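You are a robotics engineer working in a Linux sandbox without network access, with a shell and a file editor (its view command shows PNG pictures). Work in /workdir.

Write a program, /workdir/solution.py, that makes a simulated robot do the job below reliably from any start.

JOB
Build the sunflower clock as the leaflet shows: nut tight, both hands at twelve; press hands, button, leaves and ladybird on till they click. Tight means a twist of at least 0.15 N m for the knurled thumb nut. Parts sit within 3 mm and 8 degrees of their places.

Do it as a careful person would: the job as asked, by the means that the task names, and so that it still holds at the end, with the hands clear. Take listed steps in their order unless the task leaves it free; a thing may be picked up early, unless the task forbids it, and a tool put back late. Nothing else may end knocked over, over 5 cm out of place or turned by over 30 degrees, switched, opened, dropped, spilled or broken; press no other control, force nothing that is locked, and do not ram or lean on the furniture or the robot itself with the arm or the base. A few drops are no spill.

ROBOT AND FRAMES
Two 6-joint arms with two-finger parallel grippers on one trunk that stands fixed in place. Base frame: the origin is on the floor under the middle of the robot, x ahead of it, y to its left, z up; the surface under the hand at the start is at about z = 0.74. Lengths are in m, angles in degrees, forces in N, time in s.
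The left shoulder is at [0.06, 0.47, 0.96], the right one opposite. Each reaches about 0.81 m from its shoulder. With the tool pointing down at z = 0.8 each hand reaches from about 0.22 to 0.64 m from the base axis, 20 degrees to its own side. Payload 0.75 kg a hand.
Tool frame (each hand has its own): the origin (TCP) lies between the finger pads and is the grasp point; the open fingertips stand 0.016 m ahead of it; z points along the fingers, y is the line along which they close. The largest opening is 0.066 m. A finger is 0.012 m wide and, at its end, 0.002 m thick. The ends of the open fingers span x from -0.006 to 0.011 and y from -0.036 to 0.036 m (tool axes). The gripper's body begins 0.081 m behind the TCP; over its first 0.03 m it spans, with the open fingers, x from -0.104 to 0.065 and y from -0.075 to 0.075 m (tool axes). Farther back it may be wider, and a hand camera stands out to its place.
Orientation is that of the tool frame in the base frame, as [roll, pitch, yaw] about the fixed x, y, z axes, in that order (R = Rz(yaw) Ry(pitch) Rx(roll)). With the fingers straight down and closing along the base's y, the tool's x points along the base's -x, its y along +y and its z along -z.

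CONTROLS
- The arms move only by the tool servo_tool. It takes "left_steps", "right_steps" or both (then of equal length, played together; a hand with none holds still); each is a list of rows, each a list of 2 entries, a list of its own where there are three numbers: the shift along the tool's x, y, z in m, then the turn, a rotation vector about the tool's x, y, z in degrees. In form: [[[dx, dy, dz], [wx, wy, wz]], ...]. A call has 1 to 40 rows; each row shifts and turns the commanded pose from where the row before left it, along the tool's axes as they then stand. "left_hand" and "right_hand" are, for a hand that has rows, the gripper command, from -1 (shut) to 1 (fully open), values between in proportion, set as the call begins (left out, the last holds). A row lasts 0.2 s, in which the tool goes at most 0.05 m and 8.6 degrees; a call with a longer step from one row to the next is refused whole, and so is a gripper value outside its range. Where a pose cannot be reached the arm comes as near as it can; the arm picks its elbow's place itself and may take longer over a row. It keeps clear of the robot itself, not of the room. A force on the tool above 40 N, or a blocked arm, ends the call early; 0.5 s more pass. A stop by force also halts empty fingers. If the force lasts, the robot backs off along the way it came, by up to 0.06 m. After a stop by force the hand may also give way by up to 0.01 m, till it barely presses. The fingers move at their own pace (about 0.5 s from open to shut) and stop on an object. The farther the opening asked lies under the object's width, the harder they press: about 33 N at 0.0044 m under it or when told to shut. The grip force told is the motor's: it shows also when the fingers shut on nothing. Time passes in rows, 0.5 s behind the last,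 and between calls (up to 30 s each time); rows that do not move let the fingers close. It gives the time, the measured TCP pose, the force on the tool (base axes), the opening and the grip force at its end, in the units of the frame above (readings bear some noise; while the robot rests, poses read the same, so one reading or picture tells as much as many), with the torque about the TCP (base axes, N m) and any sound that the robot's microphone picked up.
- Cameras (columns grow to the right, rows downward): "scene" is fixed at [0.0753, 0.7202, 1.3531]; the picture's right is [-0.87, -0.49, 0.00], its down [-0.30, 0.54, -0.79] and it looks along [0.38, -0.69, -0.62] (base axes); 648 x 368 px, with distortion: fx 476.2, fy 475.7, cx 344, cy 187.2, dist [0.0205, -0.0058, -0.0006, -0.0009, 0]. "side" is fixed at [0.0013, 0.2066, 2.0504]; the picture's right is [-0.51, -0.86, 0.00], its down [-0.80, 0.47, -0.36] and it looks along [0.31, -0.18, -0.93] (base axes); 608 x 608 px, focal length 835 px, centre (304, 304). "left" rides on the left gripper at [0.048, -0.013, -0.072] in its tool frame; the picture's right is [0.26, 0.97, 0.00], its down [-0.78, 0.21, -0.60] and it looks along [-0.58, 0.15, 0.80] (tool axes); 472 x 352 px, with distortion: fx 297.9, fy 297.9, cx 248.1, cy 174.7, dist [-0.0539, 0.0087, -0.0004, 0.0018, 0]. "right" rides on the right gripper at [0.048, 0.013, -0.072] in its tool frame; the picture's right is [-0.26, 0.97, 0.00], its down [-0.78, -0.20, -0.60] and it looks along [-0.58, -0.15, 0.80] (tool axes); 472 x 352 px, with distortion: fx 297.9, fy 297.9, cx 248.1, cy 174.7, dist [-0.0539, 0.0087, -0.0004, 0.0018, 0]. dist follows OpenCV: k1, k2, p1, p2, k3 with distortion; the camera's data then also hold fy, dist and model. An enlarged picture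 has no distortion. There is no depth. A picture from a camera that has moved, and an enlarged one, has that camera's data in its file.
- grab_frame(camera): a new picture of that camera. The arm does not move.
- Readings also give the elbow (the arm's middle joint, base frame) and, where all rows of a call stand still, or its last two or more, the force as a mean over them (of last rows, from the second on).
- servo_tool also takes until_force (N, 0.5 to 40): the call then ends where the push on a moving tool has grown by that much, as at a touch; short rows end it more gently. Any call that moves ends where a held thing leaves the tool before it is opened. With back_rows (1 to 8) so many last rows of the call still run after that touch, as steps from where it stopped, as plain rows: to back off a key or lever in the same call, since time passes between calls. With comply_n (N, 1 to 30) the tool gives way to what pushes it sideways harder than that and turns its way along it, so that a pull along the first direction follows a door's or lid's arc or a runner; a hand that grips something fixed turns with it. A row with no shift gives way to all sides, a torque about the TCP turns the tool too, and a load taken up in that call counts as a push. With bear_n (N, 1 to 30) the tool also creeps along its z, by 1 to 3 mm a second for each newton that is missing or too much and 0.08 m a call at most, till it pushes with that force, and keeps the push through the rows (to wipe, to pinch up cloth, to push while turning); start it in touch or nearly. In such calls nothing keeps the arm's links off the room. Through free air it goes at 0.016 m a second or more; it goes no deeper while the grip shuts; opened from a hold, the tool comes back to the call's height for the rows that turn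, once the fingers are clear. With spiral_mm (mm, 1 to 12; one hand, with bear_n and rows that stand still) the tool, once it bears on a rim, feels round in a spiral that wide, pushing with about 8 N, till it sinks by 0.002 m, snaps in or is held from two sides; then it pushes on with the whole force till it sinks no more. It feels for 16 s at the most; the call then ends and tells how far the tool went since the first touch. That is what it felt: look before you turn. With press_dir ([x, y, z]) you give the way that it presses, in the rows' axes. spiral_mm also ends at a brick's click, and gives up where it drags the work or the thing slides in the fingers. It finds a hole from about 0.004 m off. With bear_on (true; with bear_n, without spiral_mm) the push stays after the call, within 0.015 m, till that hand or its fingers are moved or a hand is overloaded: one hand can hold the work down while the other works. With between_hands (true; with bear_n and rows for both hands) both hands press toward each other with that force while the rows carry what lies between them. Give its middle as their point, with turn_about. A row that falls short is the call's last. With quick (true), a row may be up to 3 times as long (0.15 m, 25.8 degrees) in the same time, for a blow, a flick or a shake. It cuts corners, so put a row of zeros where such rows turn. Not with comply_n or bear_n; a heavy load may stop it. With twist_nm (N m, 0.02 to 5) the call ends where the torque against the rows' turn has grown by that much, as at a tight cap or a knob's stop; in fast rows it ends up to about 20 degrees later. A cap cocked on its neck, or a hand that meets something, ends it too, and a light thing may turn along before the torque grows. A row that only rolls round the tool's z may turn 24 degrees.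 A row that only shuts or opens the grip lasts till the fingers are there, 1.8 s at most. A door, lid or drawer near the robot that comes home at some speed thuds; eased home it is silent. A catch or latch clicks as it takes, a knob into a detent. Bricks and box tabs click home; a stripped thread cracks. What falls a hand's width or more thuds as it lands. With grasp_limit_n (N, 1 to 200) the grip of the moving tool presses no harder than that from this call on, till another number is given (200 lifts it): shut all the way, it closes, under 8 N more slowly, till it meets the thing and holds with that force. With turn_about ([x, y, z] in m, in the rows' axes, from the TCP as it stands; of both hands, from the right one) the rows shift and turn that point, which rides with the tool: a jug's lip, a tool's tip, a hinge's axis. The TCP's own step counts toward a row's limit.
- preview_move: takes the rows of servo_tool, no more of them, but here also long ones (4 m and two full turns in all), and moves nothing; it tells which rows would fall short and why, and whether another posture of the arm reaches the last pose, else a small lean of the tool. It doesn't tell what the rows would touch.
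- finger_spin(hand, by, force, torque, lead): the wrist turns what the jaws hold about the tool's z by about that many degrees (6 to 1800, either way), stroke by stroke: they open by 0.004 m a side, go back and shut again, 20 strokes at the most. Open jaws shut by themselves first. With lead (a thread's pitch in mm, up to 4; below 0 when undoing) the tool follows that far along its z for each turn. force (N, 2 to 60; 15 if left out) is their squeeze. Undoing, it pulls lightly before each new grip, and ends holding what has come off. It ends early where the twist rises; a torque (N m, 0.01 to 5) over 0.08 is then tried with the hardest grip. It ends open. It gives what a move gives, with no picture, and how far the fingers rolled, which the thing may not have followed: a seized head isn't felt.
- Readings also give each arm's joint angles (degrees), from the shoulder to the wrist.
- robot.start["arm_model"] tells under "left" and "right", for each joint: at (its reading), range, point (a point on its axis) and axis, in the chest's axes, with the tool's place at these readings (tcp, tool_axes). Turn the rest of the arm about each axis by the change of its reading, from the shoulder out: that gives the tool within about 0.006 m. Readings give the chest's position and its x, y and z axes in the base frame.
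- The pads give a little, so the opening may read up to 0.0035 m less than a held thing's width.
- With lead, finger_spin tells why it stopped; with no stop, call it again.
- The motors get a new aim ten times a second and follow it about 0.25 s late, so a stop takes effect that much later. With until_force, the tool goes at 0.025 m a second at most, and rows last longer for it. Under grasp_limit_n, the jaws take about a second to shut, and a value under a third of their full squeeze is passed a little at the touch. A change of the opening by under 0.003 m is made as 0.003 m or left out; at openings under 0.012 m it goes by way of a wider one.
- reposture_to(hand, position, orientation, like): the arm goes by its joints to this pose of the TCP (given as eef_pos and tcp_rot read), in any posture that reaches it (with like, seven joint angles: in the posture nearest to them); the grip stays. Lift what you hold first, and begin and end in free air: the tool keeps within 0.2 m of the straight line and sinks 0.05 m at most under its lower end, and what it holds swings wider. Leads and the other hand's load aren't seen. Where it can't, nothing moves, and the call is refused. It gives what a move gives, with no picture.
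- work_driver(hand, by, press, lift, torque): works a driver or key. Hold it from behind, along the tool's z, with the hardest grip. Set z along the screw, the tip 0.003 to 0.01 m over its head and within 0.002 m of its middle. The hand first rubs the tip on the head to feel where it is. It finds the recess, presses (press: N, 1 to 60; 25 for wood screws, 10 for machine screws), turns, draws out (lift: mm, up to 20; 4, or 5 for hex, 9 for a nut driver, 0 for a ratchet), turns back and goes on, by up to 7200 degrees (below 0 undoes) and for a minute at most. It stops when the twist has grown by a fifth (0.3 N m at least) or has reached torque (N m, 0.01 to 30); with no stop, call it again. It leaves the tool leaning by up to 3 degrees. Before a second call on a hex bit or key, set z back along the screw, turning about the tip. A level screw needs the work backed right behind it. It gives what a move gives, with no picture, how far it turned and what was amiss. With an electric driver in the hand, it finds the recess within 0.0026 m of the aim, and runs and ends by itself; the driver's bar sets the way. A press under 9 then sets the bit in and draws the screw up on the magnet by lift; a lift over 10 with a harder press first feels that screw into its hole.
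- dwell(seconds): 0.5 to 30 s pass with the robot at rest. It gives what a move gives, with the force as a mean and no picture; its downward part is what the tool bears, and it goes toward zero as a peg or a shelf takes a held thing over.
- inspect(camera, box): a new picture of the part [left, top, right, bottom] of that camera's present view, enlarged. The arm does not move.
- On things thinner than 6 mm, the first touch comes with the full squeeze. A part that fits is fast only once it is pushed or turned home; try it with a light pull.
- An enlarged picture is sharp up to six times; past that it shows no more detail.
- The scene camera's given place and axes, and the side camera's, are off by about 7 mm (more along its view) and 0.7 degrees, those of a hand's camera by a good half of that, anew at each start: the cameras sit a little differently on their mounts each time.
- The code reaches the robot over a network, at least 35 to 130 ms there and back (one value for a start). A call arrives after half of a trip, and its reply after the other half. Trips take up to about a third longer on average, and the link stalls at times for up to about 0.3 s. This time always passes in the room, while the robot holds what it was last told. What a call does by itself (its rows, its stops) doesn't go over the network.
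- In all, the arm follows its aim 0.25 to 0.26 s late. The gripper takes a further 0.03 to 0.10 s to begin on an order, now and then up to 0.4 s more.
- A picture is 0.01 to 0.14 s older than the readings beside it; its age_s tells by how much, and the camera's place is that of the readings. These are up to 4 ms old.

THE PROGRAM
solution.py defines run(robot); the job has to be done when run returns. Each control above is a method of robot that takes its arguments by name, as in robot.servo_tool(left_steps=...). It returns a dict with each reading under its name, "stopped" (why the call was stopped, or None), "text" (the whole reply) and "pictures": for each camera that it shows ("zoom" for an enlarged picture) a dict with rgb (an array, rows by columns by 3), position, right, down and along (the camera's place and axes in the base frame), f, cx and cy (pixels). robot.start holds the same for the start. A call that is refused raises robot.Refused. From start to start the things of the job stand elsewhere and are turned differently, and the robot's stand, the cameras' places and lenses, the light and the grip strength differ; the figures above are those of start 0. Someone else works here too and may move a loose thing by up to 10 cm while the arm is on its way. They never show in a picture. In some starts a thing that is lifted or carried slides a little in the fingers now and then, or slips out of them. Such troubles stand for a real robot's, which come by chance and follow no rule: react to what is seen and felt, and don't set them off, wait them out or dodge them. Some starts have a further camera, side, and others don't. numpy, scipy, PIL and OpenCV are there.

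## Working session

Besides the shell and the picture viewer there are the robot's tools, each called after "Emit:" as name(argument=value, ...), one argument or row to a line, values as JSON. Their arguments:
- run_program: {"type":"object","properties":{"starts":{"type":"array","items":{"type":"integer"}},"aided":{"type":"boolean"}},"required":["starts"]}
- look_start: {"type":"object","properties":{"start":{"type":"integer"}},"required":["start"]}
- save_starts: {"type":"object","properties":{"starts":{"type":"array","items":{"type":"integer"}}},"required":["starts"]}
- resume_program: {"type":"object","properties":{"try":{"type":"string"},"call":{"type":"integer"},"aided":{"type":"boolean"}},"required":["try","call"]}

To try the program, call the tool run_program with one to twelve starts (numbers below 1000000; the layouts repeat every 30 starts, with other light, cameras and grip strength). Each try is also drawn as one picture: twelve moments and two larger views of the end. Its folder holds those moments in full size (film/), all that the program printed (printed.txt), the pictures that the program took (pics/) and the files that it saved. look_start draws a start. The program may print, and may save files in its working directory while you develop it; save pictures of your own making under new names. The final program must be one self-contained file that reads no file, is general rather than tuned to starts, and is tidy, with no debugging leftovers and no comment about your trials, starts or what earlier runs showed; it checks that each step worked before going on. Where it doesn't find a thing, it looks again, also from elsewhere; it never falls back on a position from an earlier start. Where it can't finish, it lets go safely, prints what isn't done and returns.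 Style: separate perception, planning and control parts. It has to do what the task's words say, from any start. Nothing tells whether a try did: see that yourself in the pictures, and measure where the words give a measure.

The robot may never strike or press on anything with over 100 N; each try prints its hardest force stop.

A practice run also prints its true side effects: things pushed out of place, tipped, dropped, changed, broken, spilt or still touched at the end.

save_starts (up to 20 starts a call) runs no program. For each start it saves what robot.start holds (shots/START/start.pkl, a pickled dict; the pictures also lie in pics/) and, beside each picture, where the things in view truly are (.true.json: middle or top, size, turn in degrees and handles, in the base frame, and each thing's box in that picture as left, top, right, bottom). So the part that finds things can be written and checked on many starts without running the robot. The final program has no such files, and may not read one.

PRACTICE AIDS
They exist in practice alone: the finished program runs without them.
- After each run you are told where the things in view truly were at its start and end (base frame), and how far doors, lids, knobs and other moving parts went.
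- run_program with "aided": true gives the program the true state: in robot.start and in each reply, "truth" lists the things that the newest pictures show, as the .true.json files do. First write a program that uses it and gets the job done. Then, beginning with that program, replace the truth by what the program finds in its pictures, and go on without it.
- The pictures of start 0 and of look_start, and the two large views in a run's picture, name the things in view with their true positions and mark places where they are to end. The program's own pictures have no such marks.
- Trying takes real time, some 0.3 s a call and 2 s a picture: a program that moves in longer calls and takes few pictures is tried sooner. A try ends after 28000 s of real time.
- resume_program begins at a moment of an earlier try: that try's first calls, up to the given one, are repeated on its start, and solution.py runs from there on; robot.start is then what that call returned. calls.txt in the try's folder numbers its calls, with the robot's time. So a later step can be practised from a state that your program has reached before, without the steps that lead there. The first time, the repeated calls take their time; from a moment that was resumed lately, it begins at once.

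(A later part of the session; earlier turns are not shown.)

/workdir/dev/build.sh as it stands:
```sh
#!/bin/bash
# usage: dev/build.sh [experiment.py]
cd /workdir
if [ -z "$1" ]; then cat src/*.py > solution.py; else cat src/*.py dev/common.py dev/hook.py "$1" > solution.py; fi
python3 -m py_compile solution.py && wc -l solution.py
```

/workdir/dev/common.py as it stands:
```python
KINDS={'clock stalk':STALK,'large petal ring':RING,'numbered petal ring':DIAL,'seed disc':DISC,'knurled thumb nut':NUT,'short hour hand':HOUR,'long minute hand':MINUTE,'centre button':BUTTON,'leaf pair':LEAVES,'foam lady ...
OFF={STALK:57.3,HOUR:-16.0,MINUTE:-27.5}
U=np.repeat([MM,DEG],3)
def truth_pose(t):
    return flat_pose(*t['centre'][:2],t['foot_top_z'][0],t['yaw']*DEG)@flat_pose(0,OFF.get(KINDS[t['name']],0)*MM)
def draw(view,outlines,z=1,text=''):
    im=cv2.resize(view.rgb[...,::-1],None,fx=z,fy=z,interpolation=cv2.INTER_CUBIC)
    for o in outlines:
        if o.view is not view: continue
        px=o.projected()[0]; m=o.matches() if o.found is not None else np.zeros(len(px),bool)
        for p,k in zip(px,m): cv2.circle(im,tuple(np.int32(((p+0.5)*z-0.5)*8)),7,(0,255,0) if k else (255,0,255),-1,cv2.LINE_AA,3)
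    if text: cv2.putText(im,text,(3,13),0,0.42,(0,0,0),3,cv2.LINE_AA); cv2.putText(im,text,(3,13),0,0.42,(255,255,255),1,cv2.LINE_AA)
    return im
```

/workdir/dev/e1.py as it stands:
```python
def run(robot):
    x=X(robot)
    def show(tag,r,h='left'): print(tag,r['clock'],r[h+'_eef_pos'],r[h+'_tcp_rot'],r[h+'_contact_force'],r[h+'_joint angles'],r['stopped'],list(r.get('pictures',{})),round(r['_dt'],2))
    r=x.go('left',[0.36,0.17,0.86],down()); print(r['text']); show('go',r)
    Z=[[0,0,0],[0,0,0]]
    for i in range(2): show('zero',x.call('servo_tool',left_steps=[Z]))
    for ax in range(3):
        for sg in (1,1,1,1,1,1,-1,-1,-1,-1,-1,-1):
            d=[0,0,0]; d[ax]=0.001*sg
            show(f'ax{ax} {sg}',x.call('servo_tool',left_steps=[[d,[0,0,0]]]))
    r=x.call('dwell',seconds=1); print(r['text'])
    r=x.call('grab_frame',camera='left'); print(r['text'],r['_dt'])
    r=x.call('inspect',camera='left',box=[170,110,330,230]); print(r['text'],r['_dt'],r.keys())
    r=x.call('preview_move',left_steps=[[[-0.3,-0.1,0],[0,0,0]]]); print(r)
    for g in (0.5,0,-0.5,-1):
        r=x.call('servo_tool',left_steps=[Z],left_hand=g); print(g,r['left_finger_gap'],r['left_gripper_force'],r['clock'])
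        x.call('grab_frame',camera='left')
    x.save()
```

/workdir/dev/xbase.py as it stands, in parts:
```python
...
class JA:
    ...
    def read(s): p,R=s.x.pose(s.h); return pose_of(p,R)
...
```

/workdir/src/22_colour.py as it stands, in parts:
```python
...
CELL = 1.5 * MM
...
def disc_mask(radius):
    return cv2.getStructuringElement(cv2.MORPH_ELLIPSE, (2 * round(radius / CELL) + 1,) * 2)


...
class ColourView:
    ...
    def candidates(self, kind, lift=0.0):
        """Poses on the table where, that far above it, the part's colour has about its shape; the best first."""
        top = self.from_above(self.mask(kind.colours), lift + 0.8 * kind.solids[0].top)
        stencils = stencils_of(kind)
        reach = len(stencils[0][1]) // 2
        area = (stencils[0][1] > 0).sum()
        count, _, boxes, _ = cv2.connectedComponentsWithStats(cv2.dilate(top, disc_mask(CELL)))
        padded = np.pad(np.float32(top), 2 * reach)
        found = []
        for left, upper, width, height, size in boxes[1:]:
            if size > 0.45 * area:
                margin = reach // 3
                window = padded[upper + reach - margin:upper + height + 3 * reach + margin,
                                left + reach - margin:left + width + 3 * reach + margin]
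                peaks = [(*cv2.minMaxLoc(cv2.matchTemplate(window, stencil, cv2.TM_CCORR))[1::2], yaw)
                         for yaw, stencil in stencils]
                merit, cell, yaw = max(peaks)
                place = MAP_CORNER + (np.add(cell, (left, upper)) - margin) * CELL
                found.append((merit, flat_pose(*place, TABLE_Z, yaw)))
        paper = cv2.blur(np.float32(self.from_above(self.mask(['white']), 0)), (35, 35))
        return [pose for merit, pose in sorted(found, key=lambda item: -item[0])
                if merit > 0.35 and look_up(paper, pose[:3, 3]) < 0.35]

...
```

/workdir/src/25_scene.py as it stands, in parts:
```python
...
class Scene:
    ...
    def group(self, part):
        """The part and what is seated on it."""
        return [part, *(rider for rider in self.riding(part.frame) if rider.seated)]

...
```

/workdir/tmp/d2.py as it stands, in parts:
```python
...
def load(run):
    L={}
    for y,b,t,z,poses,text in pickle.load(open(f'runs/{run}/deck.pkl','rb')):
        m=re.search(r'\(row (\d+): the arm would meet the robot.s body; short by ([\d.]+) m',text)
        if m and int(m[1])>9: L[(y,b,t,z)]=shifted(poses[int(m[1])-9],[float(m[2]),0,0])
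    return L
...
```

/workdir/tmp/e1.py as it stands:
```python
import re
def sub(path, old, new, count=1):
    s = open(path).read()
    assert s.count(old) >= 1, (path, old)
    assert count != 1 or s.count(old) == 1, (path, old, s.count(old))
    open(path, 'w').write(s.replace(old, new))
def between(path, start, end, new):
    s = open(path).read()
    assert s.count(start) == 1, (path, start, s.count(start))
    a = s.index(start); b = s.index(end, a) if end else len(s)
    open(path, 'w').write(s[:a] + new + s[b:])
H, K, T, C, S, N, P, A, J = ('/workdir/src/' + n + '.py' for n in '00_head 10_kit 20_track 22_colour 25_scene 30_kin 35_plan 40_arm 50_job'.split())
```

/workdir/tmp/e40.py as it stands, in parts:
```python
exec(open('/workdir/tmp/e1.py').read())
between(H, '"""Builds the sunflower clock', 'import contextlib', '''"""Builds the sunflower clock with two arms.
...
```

```bash
cd /workdir; python3 - <<'EOF'
exec(open('/workdir/tmp/e1.py').read())
sub(C, 'count, _, boxes, _ = cv2.connectedComponentsWithStats(cv2.dilate(top, disc_mask(CELL)))', 'boxes = cv2.connectedComponentsWithStats(cv2.dilate(top, disc_mask(CELL)))[2]')
for p in (S, P, A):
    s = open(p).read()
    s = re.sub(r'(?m)^(    # -- .*?) -+$', lambda m: (m.group(1) + ' ').ljust(119, '-'), s)
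    open(p, 'w').write(s)
EOF
dev/build.sh; ls runs/040_start65 | head -30; tail -5 runs/040_start65/calls.txt | cut -c1-300; grep -c -i "snap" runs/040_start65/calls.txt; df -h /workdir | tail -1; du -sh runs
```

```text
2466 solution.py
calls.txt
film
film.png
log.txt
moves.pkl
ov
pics
printed.txt
rec
solution.py
state_0355_large.pkl
state_0428_numbered.pkl
state_0565_seed.pkl
state_0659_thumb.pkl
state_0806_thumb_tight.pkl
state_0895_hour.pkl
state_0974_minute.pkl
state_1040_button.pkl
state_1099_leaf.pkl
state_1160_ladybird.pkl
1161 1429.2 s reposture_to
1162 1433.8 s servo_tool
1163 1434.6 s reposture_to
1164 1439.2 s servo_tool
1165 1439.2 s grab_frame
0
/dev/vda        252G   37G   46G  45% /
34G	runs
```

Emit:
run_program(
  starts=[103,104,105,106,107,108,109,110,111,112,113,114],
  aided=false,
)

```text
start 103: the program ran to its end; ended at 1638 s after 1283 calls; force stops 0; side effects: none; picture: runs/041_start103/film.png
truly, at the start (base frame, m): clock stalk middle [0.409, 0.166, 0.787], turned -92.0 degrees; large petal ring middle [0.551, 0.333, 0.745], turned 157.0 degrees; numbered petal ring middle [0.584, -0.099, 0.745], turned 6.0 degrees; seed disc middle [0.601, 0.089, 0.746], turned 34.0 degrees; knurled thumb nut middle [0.344, 0.068, 0.745], turned 7.0 degrees; short hour hand middle [0.366, -0.019, 0.745], turned 98.0 degrees; long minute hand middle [0.402, -0.108, 0.745], turned 103.0 degrees; centre button middle [0.388, -0.064, 0.747], turned -13.0 degrees; leaf pair middle [0.398, 0.339, 0.746], turned -100.0 degrees; foam ladybird middle [0.377, 0.465, 0.749], turned -176.0 degrees; spire middle [0.332, 0.535, 0.758], turned -90.0 degrees; onion dome middle [0.382, 0.605, 0.77], turned -90.0 degrees; pavilion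 roof middle [0.532, 0.595, 0.763], turned -86.0 degrees
truly, at the end (base frame, m): clock stalk middle [0.331, 0.054, 0.787], turned -171.0 degrees; large petal ring middle [0.341, -0.003, 0.767], turned -171.0 degrees; numbered petal ring middle [0.34, -0.003, 0.778], turned -171.0 degrees; seed disc middle [0.341, -0.003, 0.79], turned 170.0 degrees; knurled thumb nut middle [0.34, -0.003, 0.801], turned -103.0 degrees; short hour hand middle [0.343, -0.019, 0.814], turned -172.0 degrees; long minute hand middle [0.344, -0.03, 0.824], turned -172.0 degrees; centre button middle [0.34, -0.003, 0.836], turned 8.0 degrees; leaf pair middle [0.323, 0.108, 0.768], turned 9.0 degrees; foam ladybird middle [0.317, 0.14, 0.771], turned -79.0 degrees; spire middle [0.332, 0.535, 0.758], turned -90.0 degrees; onion dome middle [0.382, 0.605, 0.77], turned -90.0 degrees; lotus petal middle [0.508, -0.499, 0.788], turned -90.0 degrees; lotus petal middle [0.508, -0.575, 0.788], turned -90.0 degrees; lotus petal middle [0.508, -0.651, 0.788], turned -90.0 degrees; petal rack middle [0.547, -0.575, 0.753], turned -90.0 degrees
The clock is built.

start 104: the program ran to its end; ended at 1743 s after 1422 calls; force stops 0; side effects: none; picture: runs/041_start104/film.png
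truly, at the start (base frame, m): clock stalk middle [0.374, 0.099, 0.787], turned 86.0 degrees; large petal ring middle [0.528, 0.341, 0.745], turned -96.0 degrees; numbered petal ring middle [0.507, -0.178, 0.745], turned 5.0 degrees; seed disc middle [0.372, 0.215, 0.746], turned -155.0 degrees; knurled thumb nut middle [0.466, -0.052, 0.745], turned -74.0 degrees; short hour hand middle [0.328, -0.038, 0.745], turned 104.0 degrees; long minute hand middle [0.314, -0.155, 0.745], turned 18.0 degrees; centre button middle [0.234, -0.013, 0.747], turned 159.0 degrees; leaf pair middle [0.256, 0.249, 0.746], turned -112.0 degrees; foam ladybird middle [0.494, 0.014, 0.749], turned 157.0 degrees; spire middle [0.282, 0.485, 0.758], turned -90.0 degrees; leaflet middle [0.725, -0.001, 0.873], turned -95.0 degrees
truly, at the end (base frame, m): clock stalk middle [0.32, 0.061, 0.787], turned -174.0 degrees; large petal ring middle [0.327, 0.004, 0.767], turned -174.0 degrees; numbered petal ring middle [0.327, 0.004, 0.778], turned -174.0 degrees; seed disc middle [0.327, 0.004, 0.79], turned 63.0 degrees; knurled thumb nut middle [0.327, 0.004, 0.801], turned 70.0 degrees; short hour hand middle [0.329, -0.012, 0.814], turned -172.0 degrees; long minute hand middle [0.33, -0.023, 0.824], turned -173.0 degrees; centre button middle [0.327, 0.004, 0.836], turned 179.0 degrees; leaf pair middle [0.314, 0.116, 0.768], turned 5.0 degrees; foam ladybird middle [0.311, 0.147, 0.771], turned -116.0 degrees; onion dome middle [0.332, 0.555, 0.77], turned -90.0 degrees; spire middle [0.282, 0.485, 0.758], turned -90.0 degrees; lotus petal middle [0.458, -0.549, 0.788], turned -90.0 degrees; flower urn middle [0.287, 0.635, 0.776], turned -90.0 degrees; lotus petal middle [0.458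, -0.625, 0.788], turned -90.0 degrees; pavilion roof middle [0.482, 0.545, 0.763], turned -86.0 degrees
Setback: the numbered petal ring has slid.
The clock is built.

start 105: the program ran to its end; ended at 1470 s after 1164 calls; force stops 0; side effects: none; picture: runs/041_start105/film.png
truly, at the start (base frame, m): clock stalk middle [0.425, 0.063, 0.787], turned -88.0 degrees; large petal ring middle [0.497, 0.303, 0.745], turned 85.0 degrees; numbered petal ring middle [0.534, -0.123, 0.745], turned 42.0 degrees; seed disc middle [0.351, 0.159, 0.746], turned -82.0 degrees; knurled thumb nut middle [0.299, -0.037, 0.745], turned -74.0 degrees; short hour hand middle [0.376, -0.129, 0.745], turned -81.0 degrees; long minute hand middle [0.351, -0.186, 0.745], turned 76.0 degrees; centre button middle [0.289, -0.12, 0.747], turned -148.0 degrees; leaf pair middle [0.254, 0.288, 0.746], turned 88.0 degrees; foam ladybird middle [0.341, 0.341, 0.749], turned -138.0 degrees
truly, at the end (base frame, m): clock stalk middle [0.305, 0.061, 0.787], turned -167.0 degrees; large petal ring middle [0.318, 0.005, 0.767], turned -168.0 degrees; numbered petal ring middle [0.317, 0.006, 0.778], turned -168.0 degrees; seed disc middle [0.317, 0.006, 0.79], turned 154.0 degrees; knurled thumb nut middle [0.317, 0.005, 0.801], turned 97.0 degrees; short hour hand middle [0.321, -0.01, 0.814], turned -167.0 degrees; long minute hand middle [0.323, -0.022, 0.824], turned -168.0 degrees; centre button middle [0.317, 0.005, 0.836], turned 76.0 degrees; leaf pair middle [0.293, 0.114, 0.768], turned -168.0 degrees; foam ladybird middle [0.286, 0.146, 0.771], turned -37.0 degrees; onion dome middle [0.332, 0.555, 0.77], turned -90.0 degrees; spire middle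 [0.282, 0.485, 0.758], turned -90.0 degrees; lotus petal middle [0.458, -0.549, 0.788], turned -90.0 degrees; flower urn middle [0.287, 0.635, 0.776], turned -90.0 degrees; lotus petal middle [0.458, -0.625, 0.788], turned -90.0 degrees; pavilion roof middle [0.482, 0.545, 0.763], turned -86.0 degrees
The clock is built.

start 106: the program ran to its end; ended at 1716 s after 1258 calls; force stops 0; side effects: none; picture: runs/041_start106/film.png
truly, at the start (base frame, m): clock stalk middle [0.402, 0.109, 0.787], turned -83.0 degrees; large petal ring middle [0.525, 0.365, 0.745], turned 63.0 degrees; numbered petal ring middle [0.508, -0.074, 0.745], turned 74.0 degrees; seed disc middle [0.37, 0.294, 0.746], turned -91.0 degrees; knurled thumb nut middle [0.319, 0.003, 0.745], turned 36.0 degrees; short hour hand middle [0.248, -0.011, 0.745], turned 100.0 degrees; long minute hand middle [0.266, -0.104, 0.745], turned -42.0 degrees; centre button middle [0.374, -0.062, 0.747], turned 163.0 degrees; leaf pair middle [0.258, 0.324, 0.746], turned -97.0 degrees; foam ladybird middle [0.358, 0.234, 0.749], turned 120.0 degrees; spire middle [0.282, 0.535, 0.758], turned -90.0 degrees; pavilion roof middle [0.482, 0.595, 0.763], turned -86.0 degrees; onion dome middle [0.332, 0.605, 0.77], turned -90.0 degrees; leaflet middle [0.767, 0.102, 0.873], turned -94.0 degrees
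truly, at the end (base frame, m): clock stalk middle [0.288, 0.057, 0.787], turned -176.0 degrees; large petal ring middle [0.292, -0.001, 0.767], turned -175.0 degrees; numbered petal ring middle [0.292, -0.001, 0.778], turned -176.0 degrees; seed disc middle [0.292, -0.001, 0.79], turned 132.0 degrees; knurled thumb nut middle [0.292, 0.0, 0.801], turned 28.0 degrees; short hour hand middle [0.293, -0.016, 0.814], turned -177.0 degrees; long minute hand middle [0.294, -0.028, 0.824], turned -177.0 degrees; centre button middle [0.292, 0.0, 0.836], turned 47.0 degrees; leaf pair middle [0.285, 0.111, 0.768], turned -178.0 degrees; foam ladybird middle [0.283, 0.143, 0.771], turned -99.0 degrees; lotus petal middle [0.458, -0.499, 0.788], turned -90.0 degrees; lotus petal middle [0.458, -0.575, 0.788], turned -90.0 degrees; spire middle [0.282, 0.535, 0.758], turned -90.0 degrees; onion dome middle [0.332, 0.605, 0.77], turned -90.0 degrees; lotus petal middle [0.458, -0.651, 0.788], turned -90.0 degrees; flower urn middle [0.287, 0.685, 0.776], turned -90.0 degrees
The clock is built.

start 107: the program ran to its end; ended at 1531 s after 1245 calls; force stops 0; side effects: none; picture: runs/041_start107/film.png
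truly, at the start (base frame, m): clock stalk middle [0.346, 0.136, 0.787], turned -81.0 degrees; large petal ring middle [0.523, 0.381, 0.745], turned -91.0 degrees; numbered petal ring middle [0.493, -0.043, 0.745], turned 22.0 degrees; seed disc middle [0.387, 0.298, 0.746], turned -54.0 degrees; knurled thumb nut middle [0.318, 0.042, 0.745], turned -66.0 degrees; short hour hand middle [0.289, -0.03, 0.745], turned 60.0 degrees; long minute hand middle [0.303, -0.144, 0.745], turned 119.0 degrees; centre button middle [0.44, 0.235, 0.747], turned -84.0 degrees; leaf pair middle [0.353, 0.445, 0.746], turned -165.0 degrees; foam ladybird middle [0.284, 0.275, 0.749], turned -70.0 degrees; spire middle [0.282, 0.535, 0.758], turned -90.0 degrees
truly, at the end (base frame, m): clock stalk middle [0.304, 0.062, 0.787], turned -169.0 degrees; large petal ring middle [0.314, 0.006, 0.767], turned -170.0 degrees; numbered petal ring middle [0.314, 0.006, 0.778], turned -170.0 degrees; seed disc middle [0.314, 0.006, 0.79], turned 9.0 degrees; knurled thumb nut middle [0.315, 0.006, 0.801], turned -65.0 degrees; short hour hand middle [0.318, -0.01, 0.814], turned -169.0 degrees; long minute hand middle [0.32, -0.021, 0.824], turned -170.0 degrees; centre button middle [0.315, 0.006, 0.836], turned 72.0 degrees; leaf pair middle [0.294, 0.116, 0.768], turned -171.0 degrees; foam ladybird middle [0.288, 0.147, 0.771], turned 76.0 degrees; lotus petal middle [0.458, -0.499, 0.788], turned -90.0 degrees; lotus petal middle [0.458, -0.575, 0.788], turned -90.0 degrees; spire middle [0.282, 0.535, 0.758], turned -90.0 degrees; onion dome middle [0.332, 0.605, 0.77], turned -90.0 degrees; lotus petal middle [0.458, -0.651, 0.788], turned -90.0 degrees; flower urn middle [0.287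, 0.685, 0.776], turned -90.0 degrees
Setback: the thumb nut has slipped out.
The clock is built.

start 108: the program ran to its end; ended at 1545 s after 1201 calls; force stops 0; side effects: none; picture: runs/041_start108/film.png
truly, at the start (base frame, m): clock stalk middle [0.336, 0.056, 0.787], turned 107.0 degrees; large petal ring middle [0.525, 0.243, 0.745], turned -105.0 degrees; numbered petal ring middle [0.493, -0.145, 0.745], turned -10.0 degrees; seed disc middle [0.5, 0.042, 0.746], turned -89.0 degrees; knurled thumb nut middle [0.373, -0.07, 0.745], turned 105.0 degrees; short hour hand middle [0.253, -0.118, 0.745], turned -62.0 degrees; long minute hand middle [0.461, -0.291, 0.745], turned 120.0 degrees; centre button middle [0.618, 0.056, 0.747], turned -133.0 degrees; leaf pair middle [0.284, 0.302, 0.746], turned -117.0 degrees; foam ladybird middle [0.379, 0.26, 0.749], turned -158.0 degrees
truly, at the end (base frame, m): clock stalk middle [0.297, 0.076, 0.787], turned -171.0 degrees; large petal ring middle [0.306, 0.02, 0.767], turned -174.0 degrees; numbered petal ring middle [0.306, 0.02, 0.778], turned -174.0 degrees; seed disc middle [0.306, 0.02, 0.79], turned -39.0 degrees; knurled thumb nut middle [0.306, 0.02, 0.801], turned 125.0 degrees; short hour hand middle [0.308, 0.004, 0.814], turned -172.0 degrees; long minute hand middle [0.309, -0.008, 0.824], turned -173.0 degrees; centre button middle [0.306, 0.02, 0.836], turned -167.0 degrees; leaf pair middle [0.289, 0.13, 0.768], turned -171.0 degrees; foam ladybird middle [0.284, 0.162, 0.771], turned -24.0 degrees; onion dome middle [0.332, 0.505, 0.77], turned -90.0 degrees; spire middle [0.282, 0.435, 0.758], turned -90.0 degrees; lotus petal middle [0.458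, -0.599, 0.788], turned -90.0 degrees; lotus petal middle [0.458, -0.675, 0.788], turned -90.0 degrees; pavilion roof middle [0.482, 0.495, 0.763], turned -86.0 degrees; lotus petal middle [0.458, -0.751, 0.788], turned -90.0 degrees
The clock is built.

start 109: the program ran to its end; ended at 1607 s after 1276 calls; force stops 0; side effects: none; picture: runs/041_start109/film.png
truly, at the start (base frame, m): clock stalk middle [0.439, 0.008, 0.787], turned -90.0 degrees; large petal ring middle [0.568, 0.185, 0.745], turned 28.0 degrees; numbered petal ring middle [0.546, -0.211, 0.745], turned 84.0 degrees; seed disc middle [0.321, 0.168, 0.746], turned 63.0 degrees; knurled thumb nut middle [0.393, -0.115, 0.745], turned -30.0 degrees; short hour hand middle [0.398, -0.208, 0.745], turned -142.0 degrees; long minute hand middle [0.302, -0.139, 0.745], turned -18.0 degrees; centre button middle [0.293, -0.069, 0.747], turned 61.0 degrees; leaf pair middle [0.332, 0.306, 0.746], turned 27.0 degrees; foam ladybird middle [0.429, 0.226, 0.749], turned -84.0 degrees; spire middle [0.332, 0.385, 0.758], turned -90.0 degrees; onion dome middle [0.382, 0.455, 0.77], turned -90.0 degrees
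truly, at the end (base frame, m): clock stalk middle [0.333, 0.062, 0.787], turned -167.0 degrees; large petal ring middle [0.345, 0.005, 0.767], turned -168.0 degrees; numbered petal ring middle [0.345, 0.006, 0.778], turned -167.0 degrees; seed disc middle [0.345, 0.006, 0.79], turned -105.0 degrees; knurled thumb nut middle [0.345, 0.006, 0.801], turned 168.0 degrees; short hour hand middle [0.349, -0.01, 0.814], turned -168.0 degrees; long minute hand middle [0.351, -0.021, 0.824], turned -168.0 degrees; centre button middle [0.345, 0.006, 0.836], turned -62.0 degrees; leaf pair middle [0.321, 0.115, 0.768], turned 12.0 degrees; foam ladybird middle [0.314, 0.146, 0.771], turned 10.0 degrees; flower urn middle [0.337, 0.535, 0.776], turned -90.0 degrees; onion dome middle [0.382, 0.455, 0.77], turned -90.0 degrees; spire middle [0.332, 0.385, 0.758], turned -90.0 degrees; lotus petal middle [0.508, -0.649, 0.788], turned -90.0 degrees; pavilion roof middle [0.532, 0.445, 0.763], turned -86.0 degrees; lotus petal middle [0.508, -0.725, 0.788], turned -90.0 degrees
The clock is built.

start 110: the program ran to its end; ended at 1901 s after 1511 calls; force stops 0; side effects: none; picture: runs/041_start110/film.png
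truly, at the start (base frame, m): clock stalk middle [0.406, 0.009, 0.787], turned -94.0 degrees; large petal ring middle [0.559, 0.219, 0.745], turned 176.0 degrees; numbered petal ring middle [0.577, -0.14, 0.745], turned 174.0 degrees; seed disc middle [0.328, 0.117, 0.746], turned -3.0 degrees; knurled thumb nut middle [0.442, -0.078, 0.745], turned -140.0 degrees; short hour hand middle [0.288, -0.135, 0.745], turned -28.0 degrees; long minute hand middle [0.386, -0.125, 0.745], turned -175.0 degrees; centre button middle [0.562, 0.033, 0.747], turned 70.0 degrees; leaf pair middle [0.317, 0.312, 0.746], turned 78.0 degrees; foam ladybird middle [0.591, 0.102, 0.749], turned -18.0 degrees; spire middle [0.332, 0.435, 0.758], turned -90.0 degrees; onion dome middle [0.382, 0.505, 0.77], turned -90.0 degrees
truly, at the end (base frame, m): clock stalk middle [0.308, 0.016, 0.787], turned -177.0 degrees; large petal ring middle [0.311, -0.042, 0.767], turned -177.0 degrees; numbered petal ring middle [0.311, -0.042, 0.778], turned -177.0 degrees; seed disc middle [0.311, -0.042, 0.79], turned -37.0 degrees; knurled thumb nut middle [0.311, -0.042, 0.801], turned 7.0 degrees; short hour hand middle [0.312, -0.058, 0.814], turned -177.0 degrees; long minute hand middle [0.312, -0.069, 0.824], turned -178.0 degrees; centre button middle [0.311, -0.042, 0.836], turned -155.0 degrees; leaf pair middle [0.306, 0.07, 0.768], turned -178.0 degrees; foam ladybird middle [0.304, 0.102, 0.771], turned -151.0 degrees; flower urn middle [0.337, 0.585, 0.776], turned -90.0 degrees; onion dome middle [0.382, 0.505, 0.77], turned -90.0 degrees; spire middle [0.332, 0.435, 0.758], turned -90.0 degrees; lotus petal middle [0.508, -0.599, 0.788], turned -90.0 degrees; lotus petal middle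 [0.508, -0.675, 0.788], turned -90.0 degrees; pavilion roof middle [0.532, 0.495, 0.763], turned -86.0 degrees
Setback: the large petal ring is lost from sight.
The clock is built.

start 111: the program ran to its end; ended at 1529 s after 1282 calls; force stops 0; side effects: none; picture: runs/041_start111/film.png
truly, at the start (base frame, m): clock stalk middle [0.332, -0.012, 0.787], turned 100.0 degrees; large petal ring middle [0.491, 0.203, 0.745], turned -93.0 degrees; numbered petal ring middle [0.488, -0.204, 0.745], turned -20.0 degrees; seed disc middle [0.334, 0.327, 0.746], turned 172.0 degrees; knurled thumb nut middle [0.57, 0.0, 0.745], turned 36.0 degrees; short hour hand middle [0.266, -0.159, 0.745], turned 7.0 degrees; long minute hand middle [0.287, -0.261, 0.745], turned -54.0 degrees; centre button middle [0.356, 0.199, 0.747], turned 129.0 degrees; leaf pair middle [0.294, 0.179, 0.746], turned -91.0 degrees; foam ladybird middle [0.409, 0.086, 0.749], turned -46.0 degrees; leaflet middle [0.719, -0.064, 0.873], turned -87.0 degrees; spire middle [0.282, 0.385, 0.758], turned -90.0 degrees
truly, at the end (base frame, m): clock stalk middle [0.29, 0.054, 0.787], turned -172.0 degrees; large petal ring middle [0.298, -0.002, 0.767], turned -172.0 degrees; numbered petal ring middle [0.298, -0.002, 0.778], turned -172.0 degrees; seed disc middle [0.297, -0.002, 0.79], turned -164.0 degrees; knurled thumb nut middle [0.298, -0.003, 0.801], turned -40.0 degrees; short hour hand middle [0.3, -0.019, 0.814], turned -172.0 degrees; long minute hand middle [0.302, -0.03, 0.824], turned -172.0 degrees; centre button middle [0.298, -0.003, 0.836], turned -144.0 degrees; leaf pair middle [0.283, 0.108, 0.768], turned -172.0 degrees; foam ladybird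 middle [0.279, 0.14, 0.771], turned 37.0 degrees; onion dome middle [0.332, 0.455, 0.77], turned -90.0 degrees; spire middle [0.282, 0.385, 0.758], turned -90.0 degrees; lotus petal middle [0.458, -0.649, 0.788], turned -90.0 degrees; pavilion roof middle [0.482, 0.445, 0.763], turned -86.0 degrees; pavilion floor middle [0.427, 0.67, 0.754], turned -90.0 degrees; lotus petal middle [0.458, -0.725, 0.788], turned -90.0 degrees
Setback: the button is lost from sight.
The clock is built.

start 112: the program ran to its end; ended at 2654 s after 2445 calls; force stops 0; side effects: none; picture: runs/041_start112/film.png
truly, at the start (base frame, m): clock stalk middle [0.418, 0.078, 0.787], turned -15.0 degrees; large petal ring middle [0.376, 0.309, 0.745], turned -169.0 degrees; numbered petal ring middle [0.422, -0.157, 0.745], turned -178.0 degrees; seed disc middle [0.573, 0.315, 0.746], turned 120.0 degrees; knurled thumb nut middle [0.279, -0.055, 0.745], turned 174.0 degrees; short hour hand middle [0.2, -0.159, 0.745], turned 7.0 degrees; long minute hand middle [0.296, -0.221, 0.745], turned -169.0 degrees; centre button middle [0.521, 0.083, 0.747], turned -73.0 degrees; leaf pair middle [0.231, 0.246, 0.746], turned -80.0 degrees; foam ladybird middle [0.299, 0.137, 0.749], turned -146.0 degrees; spire middle [0.232, 0.435, 0.758], turned -90.0 degrees; leaflet middle [0.665, 0.007, 0.873], turned -91.0 degrees; pavilion roof middle [0.432, 0.495, 0.763], turned -86.0 degrees; onion dome middle [0.282, 0.505, 0.77], turned -90.0 degrees
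truly, at the end (base frame, m): clock stalk middle [0.304, 0.059, 0.787], turned -168.0 degrees; large petal ring middle [0.315, 0.003, 0.767], turned -169.0 degrees; numbered petal ring middle [0.315, 0.003, 0.778], turned -169.0 degrees; seed disc middle [0.315, 0.003, 0.79], turned 149.0 degrees; knurled thumb nut middle [0.315, 0.003, 0.801], turned -151.0 degrees; short hour hand middle [-0.117, -0.136, 0.053], turned -134.0 degrees; long minute hand middle [0.296, -0.221, 0.745], turned -169.0 degrees; centre button middle [0.521, 0.083, 0.747], turned -73.0 degrees; leaf pair middle [0.231, 0.246, 0.746], turned -80.0 degrees; foam ladybird middle [0.344, 0.194, 0.749], turned -136.0 degrees; onion dome middle [0.282, 0.505, 0.77], turned -90.0 degrees; flower urn middle [0.237, 0.585, 0.776], turned -90.0 degrees; spire middle [0.232, 0.435, 0.758], turned -90.0 degrees; pavilion roof middle [0.432, 0.495, 0.763], turned -86.0 degrees; pavilion floor middle [0.377, 0.72, 0.754], turned -90.0 degrees
Setback: a move has ended early.
Setback: the numbered petal ring has slipped out.
Setback: the fingers have missed the hour hand.
Setback: the hour hand is not where it was.
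Setback: the hour hand is not where it was.
Setback: the fingers have missed the hour hand.
Setback: a move has ended early.
Setback: a move has ended early.
Setback: a move has ended early.
Setback: a move has ended early.
Setback: a move has ended early.
Setback: a move has ended early.
Setback: a move has ended early.
Setback: a move has ended early.
Setback: a move has ended early.
Not done: hour hand, minute hand, button, leaf pair, ladybird.

start 113: the program ran to its end; ended at 1524 s after 1202 calls; force stops 0; side effects: none; picture: runs/041_start113/film.png
truly, at the start (base frame, m): clock stalk middle [0.421, 0.152, 0.787], turned 113.0 degrees; large petal ring middle [0.499, 0.343, 0.745], turned -11.0 degrees; numbered petal ring middle [0.539, -0.08, 0.745], turned 7.0 degrees; seed disc middle [0.246, 0.052, 0.746], turned -143.0 degrees; knurled thumb nut middle [0.404, -0.112, 0.745], turned 157.0 degrees; short hour hand middle [0.405, -0.002, 0.745], turned 162.0 degrees; long minute hand middle [0.334, -0.026, 0.745], turned 158.0 degrees; centre button middle [0.292, -0.138, 0.747], turned 60.0 degrees; leaf pair middle [0.27, 0.337, 0.746], turned 151.0 degrees; foam ladybird middle [0.379, 0.364, 0.749], turned 0.0 degrees; spire middle [0.282, 0.485, 0.758], turned -90.0 degrees; onion dome middle [0.332, 0.555, 0.77], turned -90.0 degrees
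truly, at the end (base frame, m): clock stalk middle [0.279, 0.062, 0.787], turned -169.0 degrees; large petal ring middle [0.29, 0.006, 0.767], turned -169.0 degrees; numbered petal ring middle [0.29, 0.006, 0.778], turned -169.0 degrees; seed disc middle [0.29, 0.005, 0.79], turned -95.0 degrees; knurled thumb nut middle [0.29, 0.006, 0.801], turned -34.0 degrees; short hour hand middle [0.293, -0.01, 0.814], turned -171.0 degrees; long minute hand middle [0.295, -0.021, 0.824], turned -170.0 degrees; centre button middle [0.29, 0.006, 0.836], turned 146.0 degrees; leaf pair middle [0.269, 0.116, 0.768], turned -170.0 degrees; foam ladybird middle [0.263, 0.147, 0.771], turned 114.0 degrees; onion dome middle [0.332, 0.555, 0.77], turned -90.0 degrees; spire middle [0.282, 0.485, 0.758], turned -90.0 degrees; lotus petal middle [0.458, -0.549, 0.788], turned -90.0 degrees; lotus petal middle [0.458, -0.625, 0.788], turned -90.0 degrees; pavilion roof middle [0.482, 0.545, 0.763], turned -86.0 degrees; lotus petal middle [0.458, -0.701, 0.788], turned -90.0 degrees
The clock is built.

start 114: the program ran to its end; ended at 1563 s after 1221 calls; force stops 0; side effects: none; picture: runs/041_start114/film.png
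truly, at the start (base frame, m): clock stalk middle [0.455, 0.05, 0.787], turned -90.0 degrees; large petal ring middle [0.59, 0.306, 0.745], turned -173.0 degrees; numbered petal ring middle [0.629, -0.137, 0.745], turned 34.0 degrees; seed disc middle [0.42, 0.16, 0.746], turned 113.0 degrees; knurled thumb nut middle [0.413, -0.06, 0.745], turned -160.0 degrees; short hour hand middle [0.393, -0.151, 0.745], turned -105.0 degrees; long minute hand middle [0.375, -0.215, 0.745], turned 113.0 degrees; centre button middle [0.494, -0.044, 0.747], turned 9.0 degrees; leaf pair middle [0.408, 0.352, 0.746], turned 35.0 degrees; foam ladybird middle [0.659, 0.139, 0.749], turned 146.0 degrees; spire middle [0.382, 0.435, 0.758], turned -90.0 degrees
truly, at the end (base frame, m): clock stalk middle [0.338, 0.059, 0.787], turned -169.0 degrees; large petal ring middle [0.349, 0.003, 0.767], turned -169.0 degrees; numbered petal ring middle [0.349, 0.003, 0.778], turned -169.0 degrees; seed disc middle [0.349, 0.003, 0.79], turned -10.0 degrees; knurled thumb nut middle [0.349, 0.003, 0.801], turned -47.0 degrees; short hour hand middle [0.352, -0.012, 0.814], turned -168.0 degrees; long minute hand middle [0.354, -0.024, 0.824], turned -169.0 degrees; centre button middle [0.349, 0.003, 0.836], turned -100.0 degrees; leaf pair middle [0.327, 0.113, 0.768], turned -170.0 degrees; foam ladybird middle [0.32, 0.144, 0.771], turned 53.0 degrees; flower urn middle [0.387, 0.585, 0.776], turned -90.0 degrees; spire middle [0.382, 0.435, 0.758], turned -90.0 degrees; onion dome middle [0.432, 0.505, 0.77], turned -90.0 degrees; lotus petal middle [0.558, -0.599, 0.788], turned -90.0 degrees; lotus petal middle [0.558, -0.675, 0.788], turned -90.0 degrees; pavilion roof middle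 [0.582, 0.495, 0.763], turned -86.0 degrees
The clock is built.
```

View /workdir/runs/041_start112/film.png

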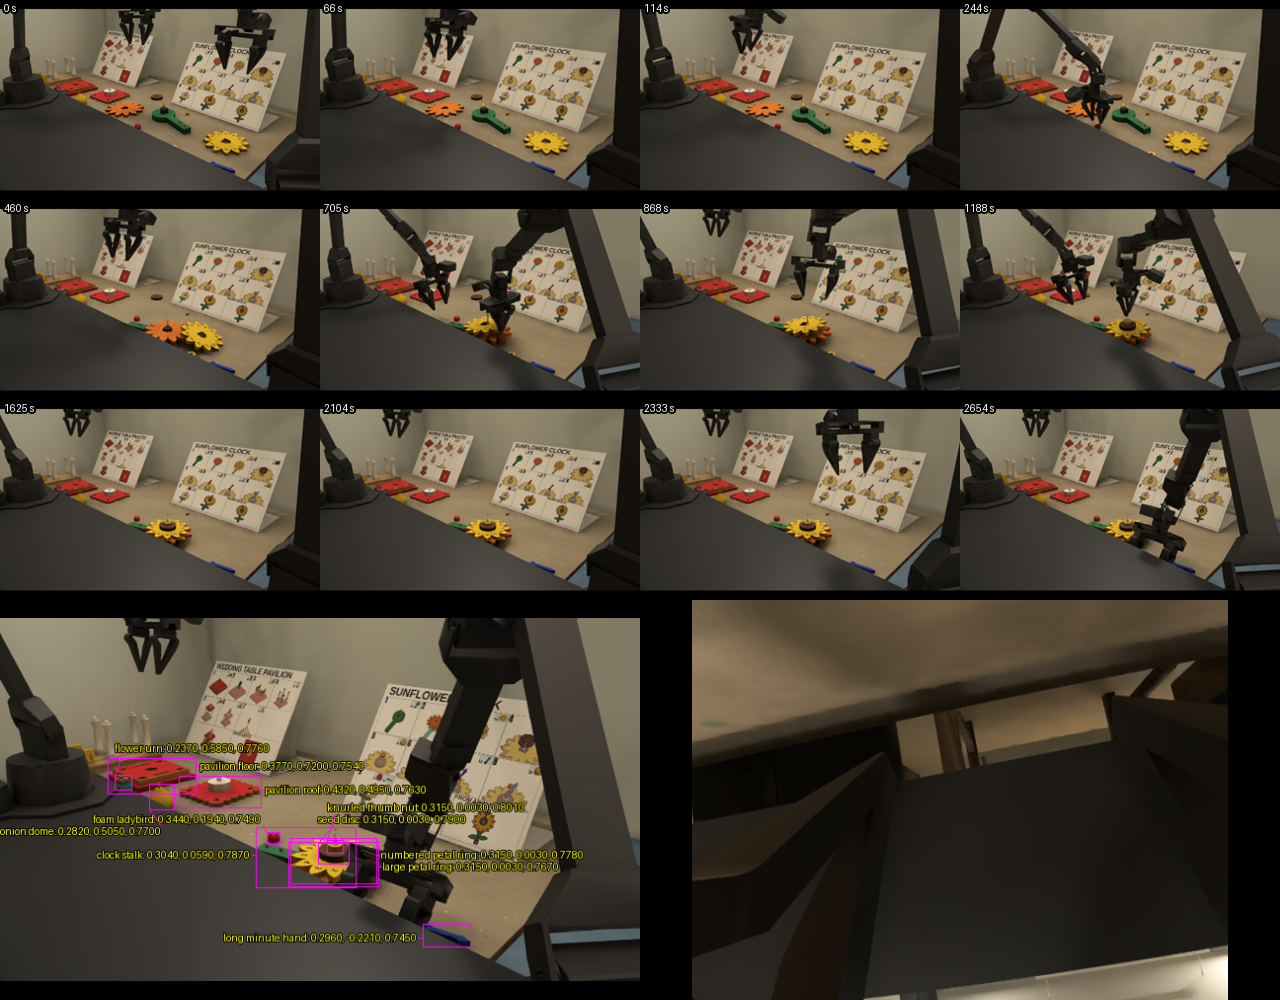

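```bash
cd /workdir; ls runs/041_start112; ls runs/041_start112/pics | wc -l; ls runs/041_start112/pics | sed -n '1,6p'; cat runs/041_start112/printed.txt | head -20; ls -d runs/*start22 runs/*start52 runs/*start82; grep -A22 "step hour" runs/037_start82/log.txt | sed 's/  */ /g' | cut -c1-200
```

```text
calls.txt
film
film.png
pics
printed.txt
solution.py
1746
000_left.json
000_left.png
000_right.json
000_right.png
000_scene.json
000_scene.png
Setback: a move has ended early.
Setback: the numbered petal ring has slipped out.
Setback: the fingers have missed the hour hand.
Setback: the hour hand is not where it was.
Setback: the hour hand is not where it was.
Setback: the fingers have missed the hour hand.
Setback: a move has ended early.
Setback: a move has ended early.
Setback: a move has ended early.
Setback: a move has ended early.
Setback: a move has ended early.
Setback: a move has ended early.
Setback: a move has ended early.
Setback: a move has ended early.
Setback: a move has ended early.
Not done: hour hand, minute hand, button, leaf pair, ladybird.
runs/006_start22
runs/027_start22
runs/028_start22
runs/029_start22
runs/037_start82
[1246] >> step hour hand
[1246] >> place_stalk hour hand
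[1246] >> relay hour hand
[1246] >> take hour hand right tilt 33 cost 19.4
[1247] . repost l 0 {'hand': 'left', 'position': [0.27568437491569925, 0.14501482391406229, 0.886900169349028], 'orientation': [176.73744184230637, 42.54684573338781, 98.80881674502147], 'like': [46.4
[1248] . servo_ l 26 t 1466.10 F [1.8, 0.3, -2.1] M [-0.05, -0.14, -0.01] gap 38.70 
[1249] . repost r 0 {'hand': 'right', 'position': [0.3177038694849489, 0.007867954618245476, 0.8948495966618921], 'orientation': [179.21783820059701, -3.973166931353934, 16.325313842820712], 'like': [
[1250] . servo_ r 9 t 1469.40 F [0.7, 0.9, 0.8] M [-0.12, 0.06, 0.09] gap 50.20 
[1251] . servo_ r 2 {'right_hand': 0.85} t 1470.60 F [0.4, 0.3, 1.0] [0.05, 0.11, 1.46] M [-0.06, 0.01, 0.03] gap 61.40 
[1253] ~ sight_hour 0.99 tries 1
[1256] . servo_ r 6 t 1475.10 F [1.7, 1.8, 1.7] M [-0.1, 0.05, 0.08] gap 61.40 
[1257] . servo_ r 1 t 1475.90 F [2.1, 1.0, -0.9] M [-0.07, 0.09, 0.05] gap 61.40 
[1257] settled [ 0.4 0.2 -3.8] 0.7
[1259] ~ sight_hour 0.99 tries 1
[1260] . servo_ r 3 t 1478.40 F [0.6, 0.2, 1.2] M [-0.1, 0.09, 0.05] gap 61.40 
[1261] . servo_ r 7 t 1480.40 F [-0.7, -0.5, -4.0] M [0.07, -0.1, -0.02] gap 61.40 
[1262] . servo_ r 1 t 1481.30 F [-0.9, -1.0, -0.7] M [0.04, -0.14, 0.0] gap 61.40 
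[1263] . servo_ r 4 t 1482.70 F [-1.0, -1.9, 1.6] M [0.02, -0.02, -0.05] gap 61.40 
[1264] . servo_ r 1 t 1483.50 F [1.2, 1.4, -1.7] M [-0.08, 0.09, 0.06] gap 61.40 
[1265] . servo_ r 4 t 1485.00 F [0.8, 0.9, -3.5] M [0.07, -0.12, -0.04] gap 61.40 
[1266] . servo_ r 6 t 1486.80 F [-0.3, -0.4, 1.5] M [0.01, 0.04, -0.05] gap 61.40 
[1267] . servo_ r 1 t 1487.60 F [0.2, 0.6, -2.2] M [0.14, -0.12, -0.1] gap 61.40 
[1267] settled [ 0.2 -0.3 0.1] 0.9ls: cannot access 'runs/*start52': No such file or directory
```

```bash
cd /workdir; R=runs/041_start112; ls $R/pics | sed -n '9,14p'; cat $R/pics/$(ls $R/pics | grep json | sed -n 10p); echo; awk '$2>1400 && $2<1760' $R/calls.txt | awk '{printf "%s:%s:%s ", $1, int($2), substr($4,1,3)}' | cut -c1-3000; echo; ls $R/film; grep -E "hour|take" runs/037_start82/log.txt | grep -E ">>|!!" | sed -n '1,40p' | grep hour
```

```text
003_zoom.json
003_zoom.png
006_zoom.json
006_zoom.png
010_zoom.json
010_zoom.png
{"position": [0.3668, 0.2649, 1.1051], "right": [-0.256, 0.9653, 0.0515], "down": [0.8711, 0.2073, 0.4452], "along": [0.4191, 0.1588, -0.8939], "f": 747.0, "cx": 658.9, "cy": 462.8, "age_s": 0.024}
1305:1406:ser 1306:1407:ser 1307:1415:ser 1308:1416:dwe 1309:1416:ins 1310:1417:dwe 1311:1417:ins 1312:1420:ser 1313:1421:ser 1314:1429:ser 1315:1430:ser 1316:1439:ser 1317:1440:dwe 1318:1440:ins 1319:1441:dwe 1320:1441:ins 1321:1443:ser 1322:1444:ser 1323:1445:ser 1324:1446:ser 1325:1447:ser 1326:1453:ser 1327:1454:ser 1328:1457:ser 1329:1458:dwe 1330:1458:ins 1331:1459:dwe 1332:1459:ins 1333:1461:ser 1334:1462:ser 1335:1463:ser 1336:1464:ser 1337:1465:ser 1338:1466:ser 1339:1466:ser 1340:1467:ser 1341:1468:ser 1342:1469:ser 1343:1470:ser 1344:1471:ser 1345:1473:ser 1346:1474:ser 1347:1475:ser 1348:1476:ser 1349:1479:ser 1350:1481:rep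 1351:1487:ser 1352:1488:rep 1353:1491:ser 1354:1492:ser 1355:1493:dwe 1356:1493:ins 1357:1494:dwe 1358:1494:ins 1359:1496:ser 1360:1497:dwe 1361:1497:ins 1362:1498:ser 1363:1500:ser 1364:1502:ser 1365:1503:ser 1366:1504:dwe 1367:1504:ins 1368:1507:ser 1369:1508:ser 1370:1509:ser 1371:1510:ser 1372:1512:ser 1373:1513:ser 1374:1514:rep 1375:1521:ser 1376:1522:ser 1377:1525:ser 1378:1526:dwe 1379:1526:ins 1380:1527:dwe 1381:1527:ins 1382:1528:dwe 1383:1528:ins 1384:1529:dwe 1385:1529:ins 1386:1531:dwe 1387:1531:ins 1388:1532:dwe 1389:1532:ins 1390:1533:dwe 1391:1533:ins 1392:1534:dwe 1393:1534:ins 1394:1536:dwe 1395:1536:ins 1396:1538:ser 1397:1539:dwe 1398:1539:ins 1399:1540:dwe 1400:1540:ins 1401:1541:dwe 1402:1541:ins 1403:1543:dwe 1404:1543:ins 1405:1544:dwe 1406:1544:ins 1407:1545:dwe 1408:1545:ins 1409:1547:dwe 1410:1547:ins 1411:1548:dwe 1412:1548:ins 1413:1549:dwe 1414:1549:ins 1415:1550:dwe 1416:1550:ins 1417:1552:dwe 1418:1552:ins 1419:1554:ser 1420:1555:dwe 1421:1555:ins 1422:1556:dwe 1423:1556:ins 1424:1558:dwe 1425:1558:ins 1426:1559:dwe 1427:1559:ins 1428:1561:dwe 1429:1561:ins 1430:1562:dwe 1431:1562:ins 1432:1563:dwe 1433:1563:ins 1434:1565:ser 1435:1566:dwe 1436:1566:ins 1437:1567:dwe 1438:1567:ins 1439:1571:ser 1440:1572:dwe 1441:1573:ins 1442:1574:dwe 1443:1574:ins 1444:1578:ser 1445:1579:dwe 1446:1579:ins 1447:1580:dwe 1448:1580:ins 1449:1583:ser 1450:1584:dwe 1451:1584:ins 1452:1585:dwe 1453:1585:ins 1454:1587:dwe 1455:1587:ins 1456:1590:ser 1457:1593:ser 1458:1594:dwe 1459:1594:ins 1460:1596:ser 1461:1597:dwe 1462:1597:ins 1463:1599:ser 1464:1600:dwe 1465:1601:ins 1466:1602:dwe 1467:1602:ins 1468:1604:ser 1469:1605:dwe 1470:1605:ins 1471:1609:ser 1472:1610:dwe 1473:1610:ins 1474:1614:ser 1475:1615:dwe 1476:1615:ins 1477:1617:ser 1478:1618:dwe 1479:1618:ins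 1480:1620:dwe 1481:1620:ins 1482:1621:dwe 1483:1621:ins 1484:1624:ser 1485:1627:ser 1486:1628:dwe 1487:1628:ins 1488:1629:dwe 1489:1629:ins 1490:1631:dwe 1491:1631:ins 1492:1633:dwe 1493:1633:ins 1494:1635:ser 1495:1636:dwe 1496:1636:ins 1497:1637:dwe 1498:1638:ins 1499:1639:dwe 1500:1639:ins 1501:1642:ser 1502:1643:dwe 1503:1643:ins 1504:1644:dwe 1505:1644:ins 1506:1646:dwe 1507:1646:ins 1508:1648:ser 1509:1649:dwe 1510:1649:ins 1511:1650:dwe 1512:1650:ins 1513:1652:dwe 1514:1652:ins 1515:1656:ser 1516:1657:dwe 1517:1657:ins 1518:1659:dwe 1519

00_0s.png
01_66s.png
02_114s.png
03_244s.png
04_460s.png
05_705s.png
06_868s.png
07_1188s.png
08_1625s.png
09_2104s.png
10_2333s.png
11_2654s.png
[1246] >> step hour hand
[1246] >> place_stalk hour hand
[1246] >> relay hour hand
[1246] >> take hour hand right tilt 33 cost 19.4
[1279] >> set_down hour hand right tilt 33 cost 19.4
[1284] >> take hour hand right tilt 0 cost 0.8
[1310] >> post_lookout left hour hand 
```

```bash
cd /workdir; cat > tmp/m41.py <<'EOF'
import sys,glob,json,cv2,numpy as np,os
R='/workdir/runs/'+sys.argv[1]
out=[]
for c in sys.argv[2:]:
    f=glob.glob(f'{R}/pics/{int(c):03d}_*.png')[0]
    j=json.load(open(f[:-3]+'json'))
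    im=cv2.resize(cv2.imread(f),(400,300))
    cv2.putText(im,f"{c} {np.round(j['position'],2)}",(4,16),0,0.5,(0,255,0),1)
    cv2.putText(im,f"{np.round(j['along'],2)} f{j['f']:.0f}",(4,34),0,0.5,(0,255,0),1)
    out.append(im)
while len(out)%4: out.append(np.zeros_like(out[0]))
cv2.imwrite('/workdir/tmp/a.png',np.vstack([np.hstack(out[i:i+4]) for i in range(0,len(out),4)]))
EOF
awk '$1>1480 && $4=="reposture_to" {printf "%s ", $1}' runs/041_start112/calls.txt; python3 tmp/m41.py 041_start112 1356 1358 1361 1367 $(python3 - <<'EOF'
L=[l.split() for l in open('/workdir/runs/041_start112/calls.txt') if l.split()[0].isdigit()]
reps=[int(l[0]) for l in L if l[3]=='reposture_to' and int(l[0])>1480]
ins=[int(l[0]) for l in L if l[3]=='inspect']
o=[]
for r in reps:
    k=[i for i in ins if i>r][:3]
    for i in k:
        if i-r<18 and i not in o: o.append(i)
print(*o[:12])
EOF
)
```

```text
1681 1692 2010 2021 2351 2370 2372 2374 2379 2381 2383 2388 2390 2392 2403 2405 2407 2412 2414 2416 2421 2423 2425 2430 2432 2434 2439 2440 2442 Traceback (most recent call last):
  File "/workdir/tmp/m41.py", line 5, in <module>
    f=glob.glob(f'{R}/pics/{int(c):03d}_*.png')[0]
      ~~~~~~~~~~~~~~~~~~~~~~~~~~~~~~~~~~~~~~~~~^^^
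IndexError: list index out of range
```

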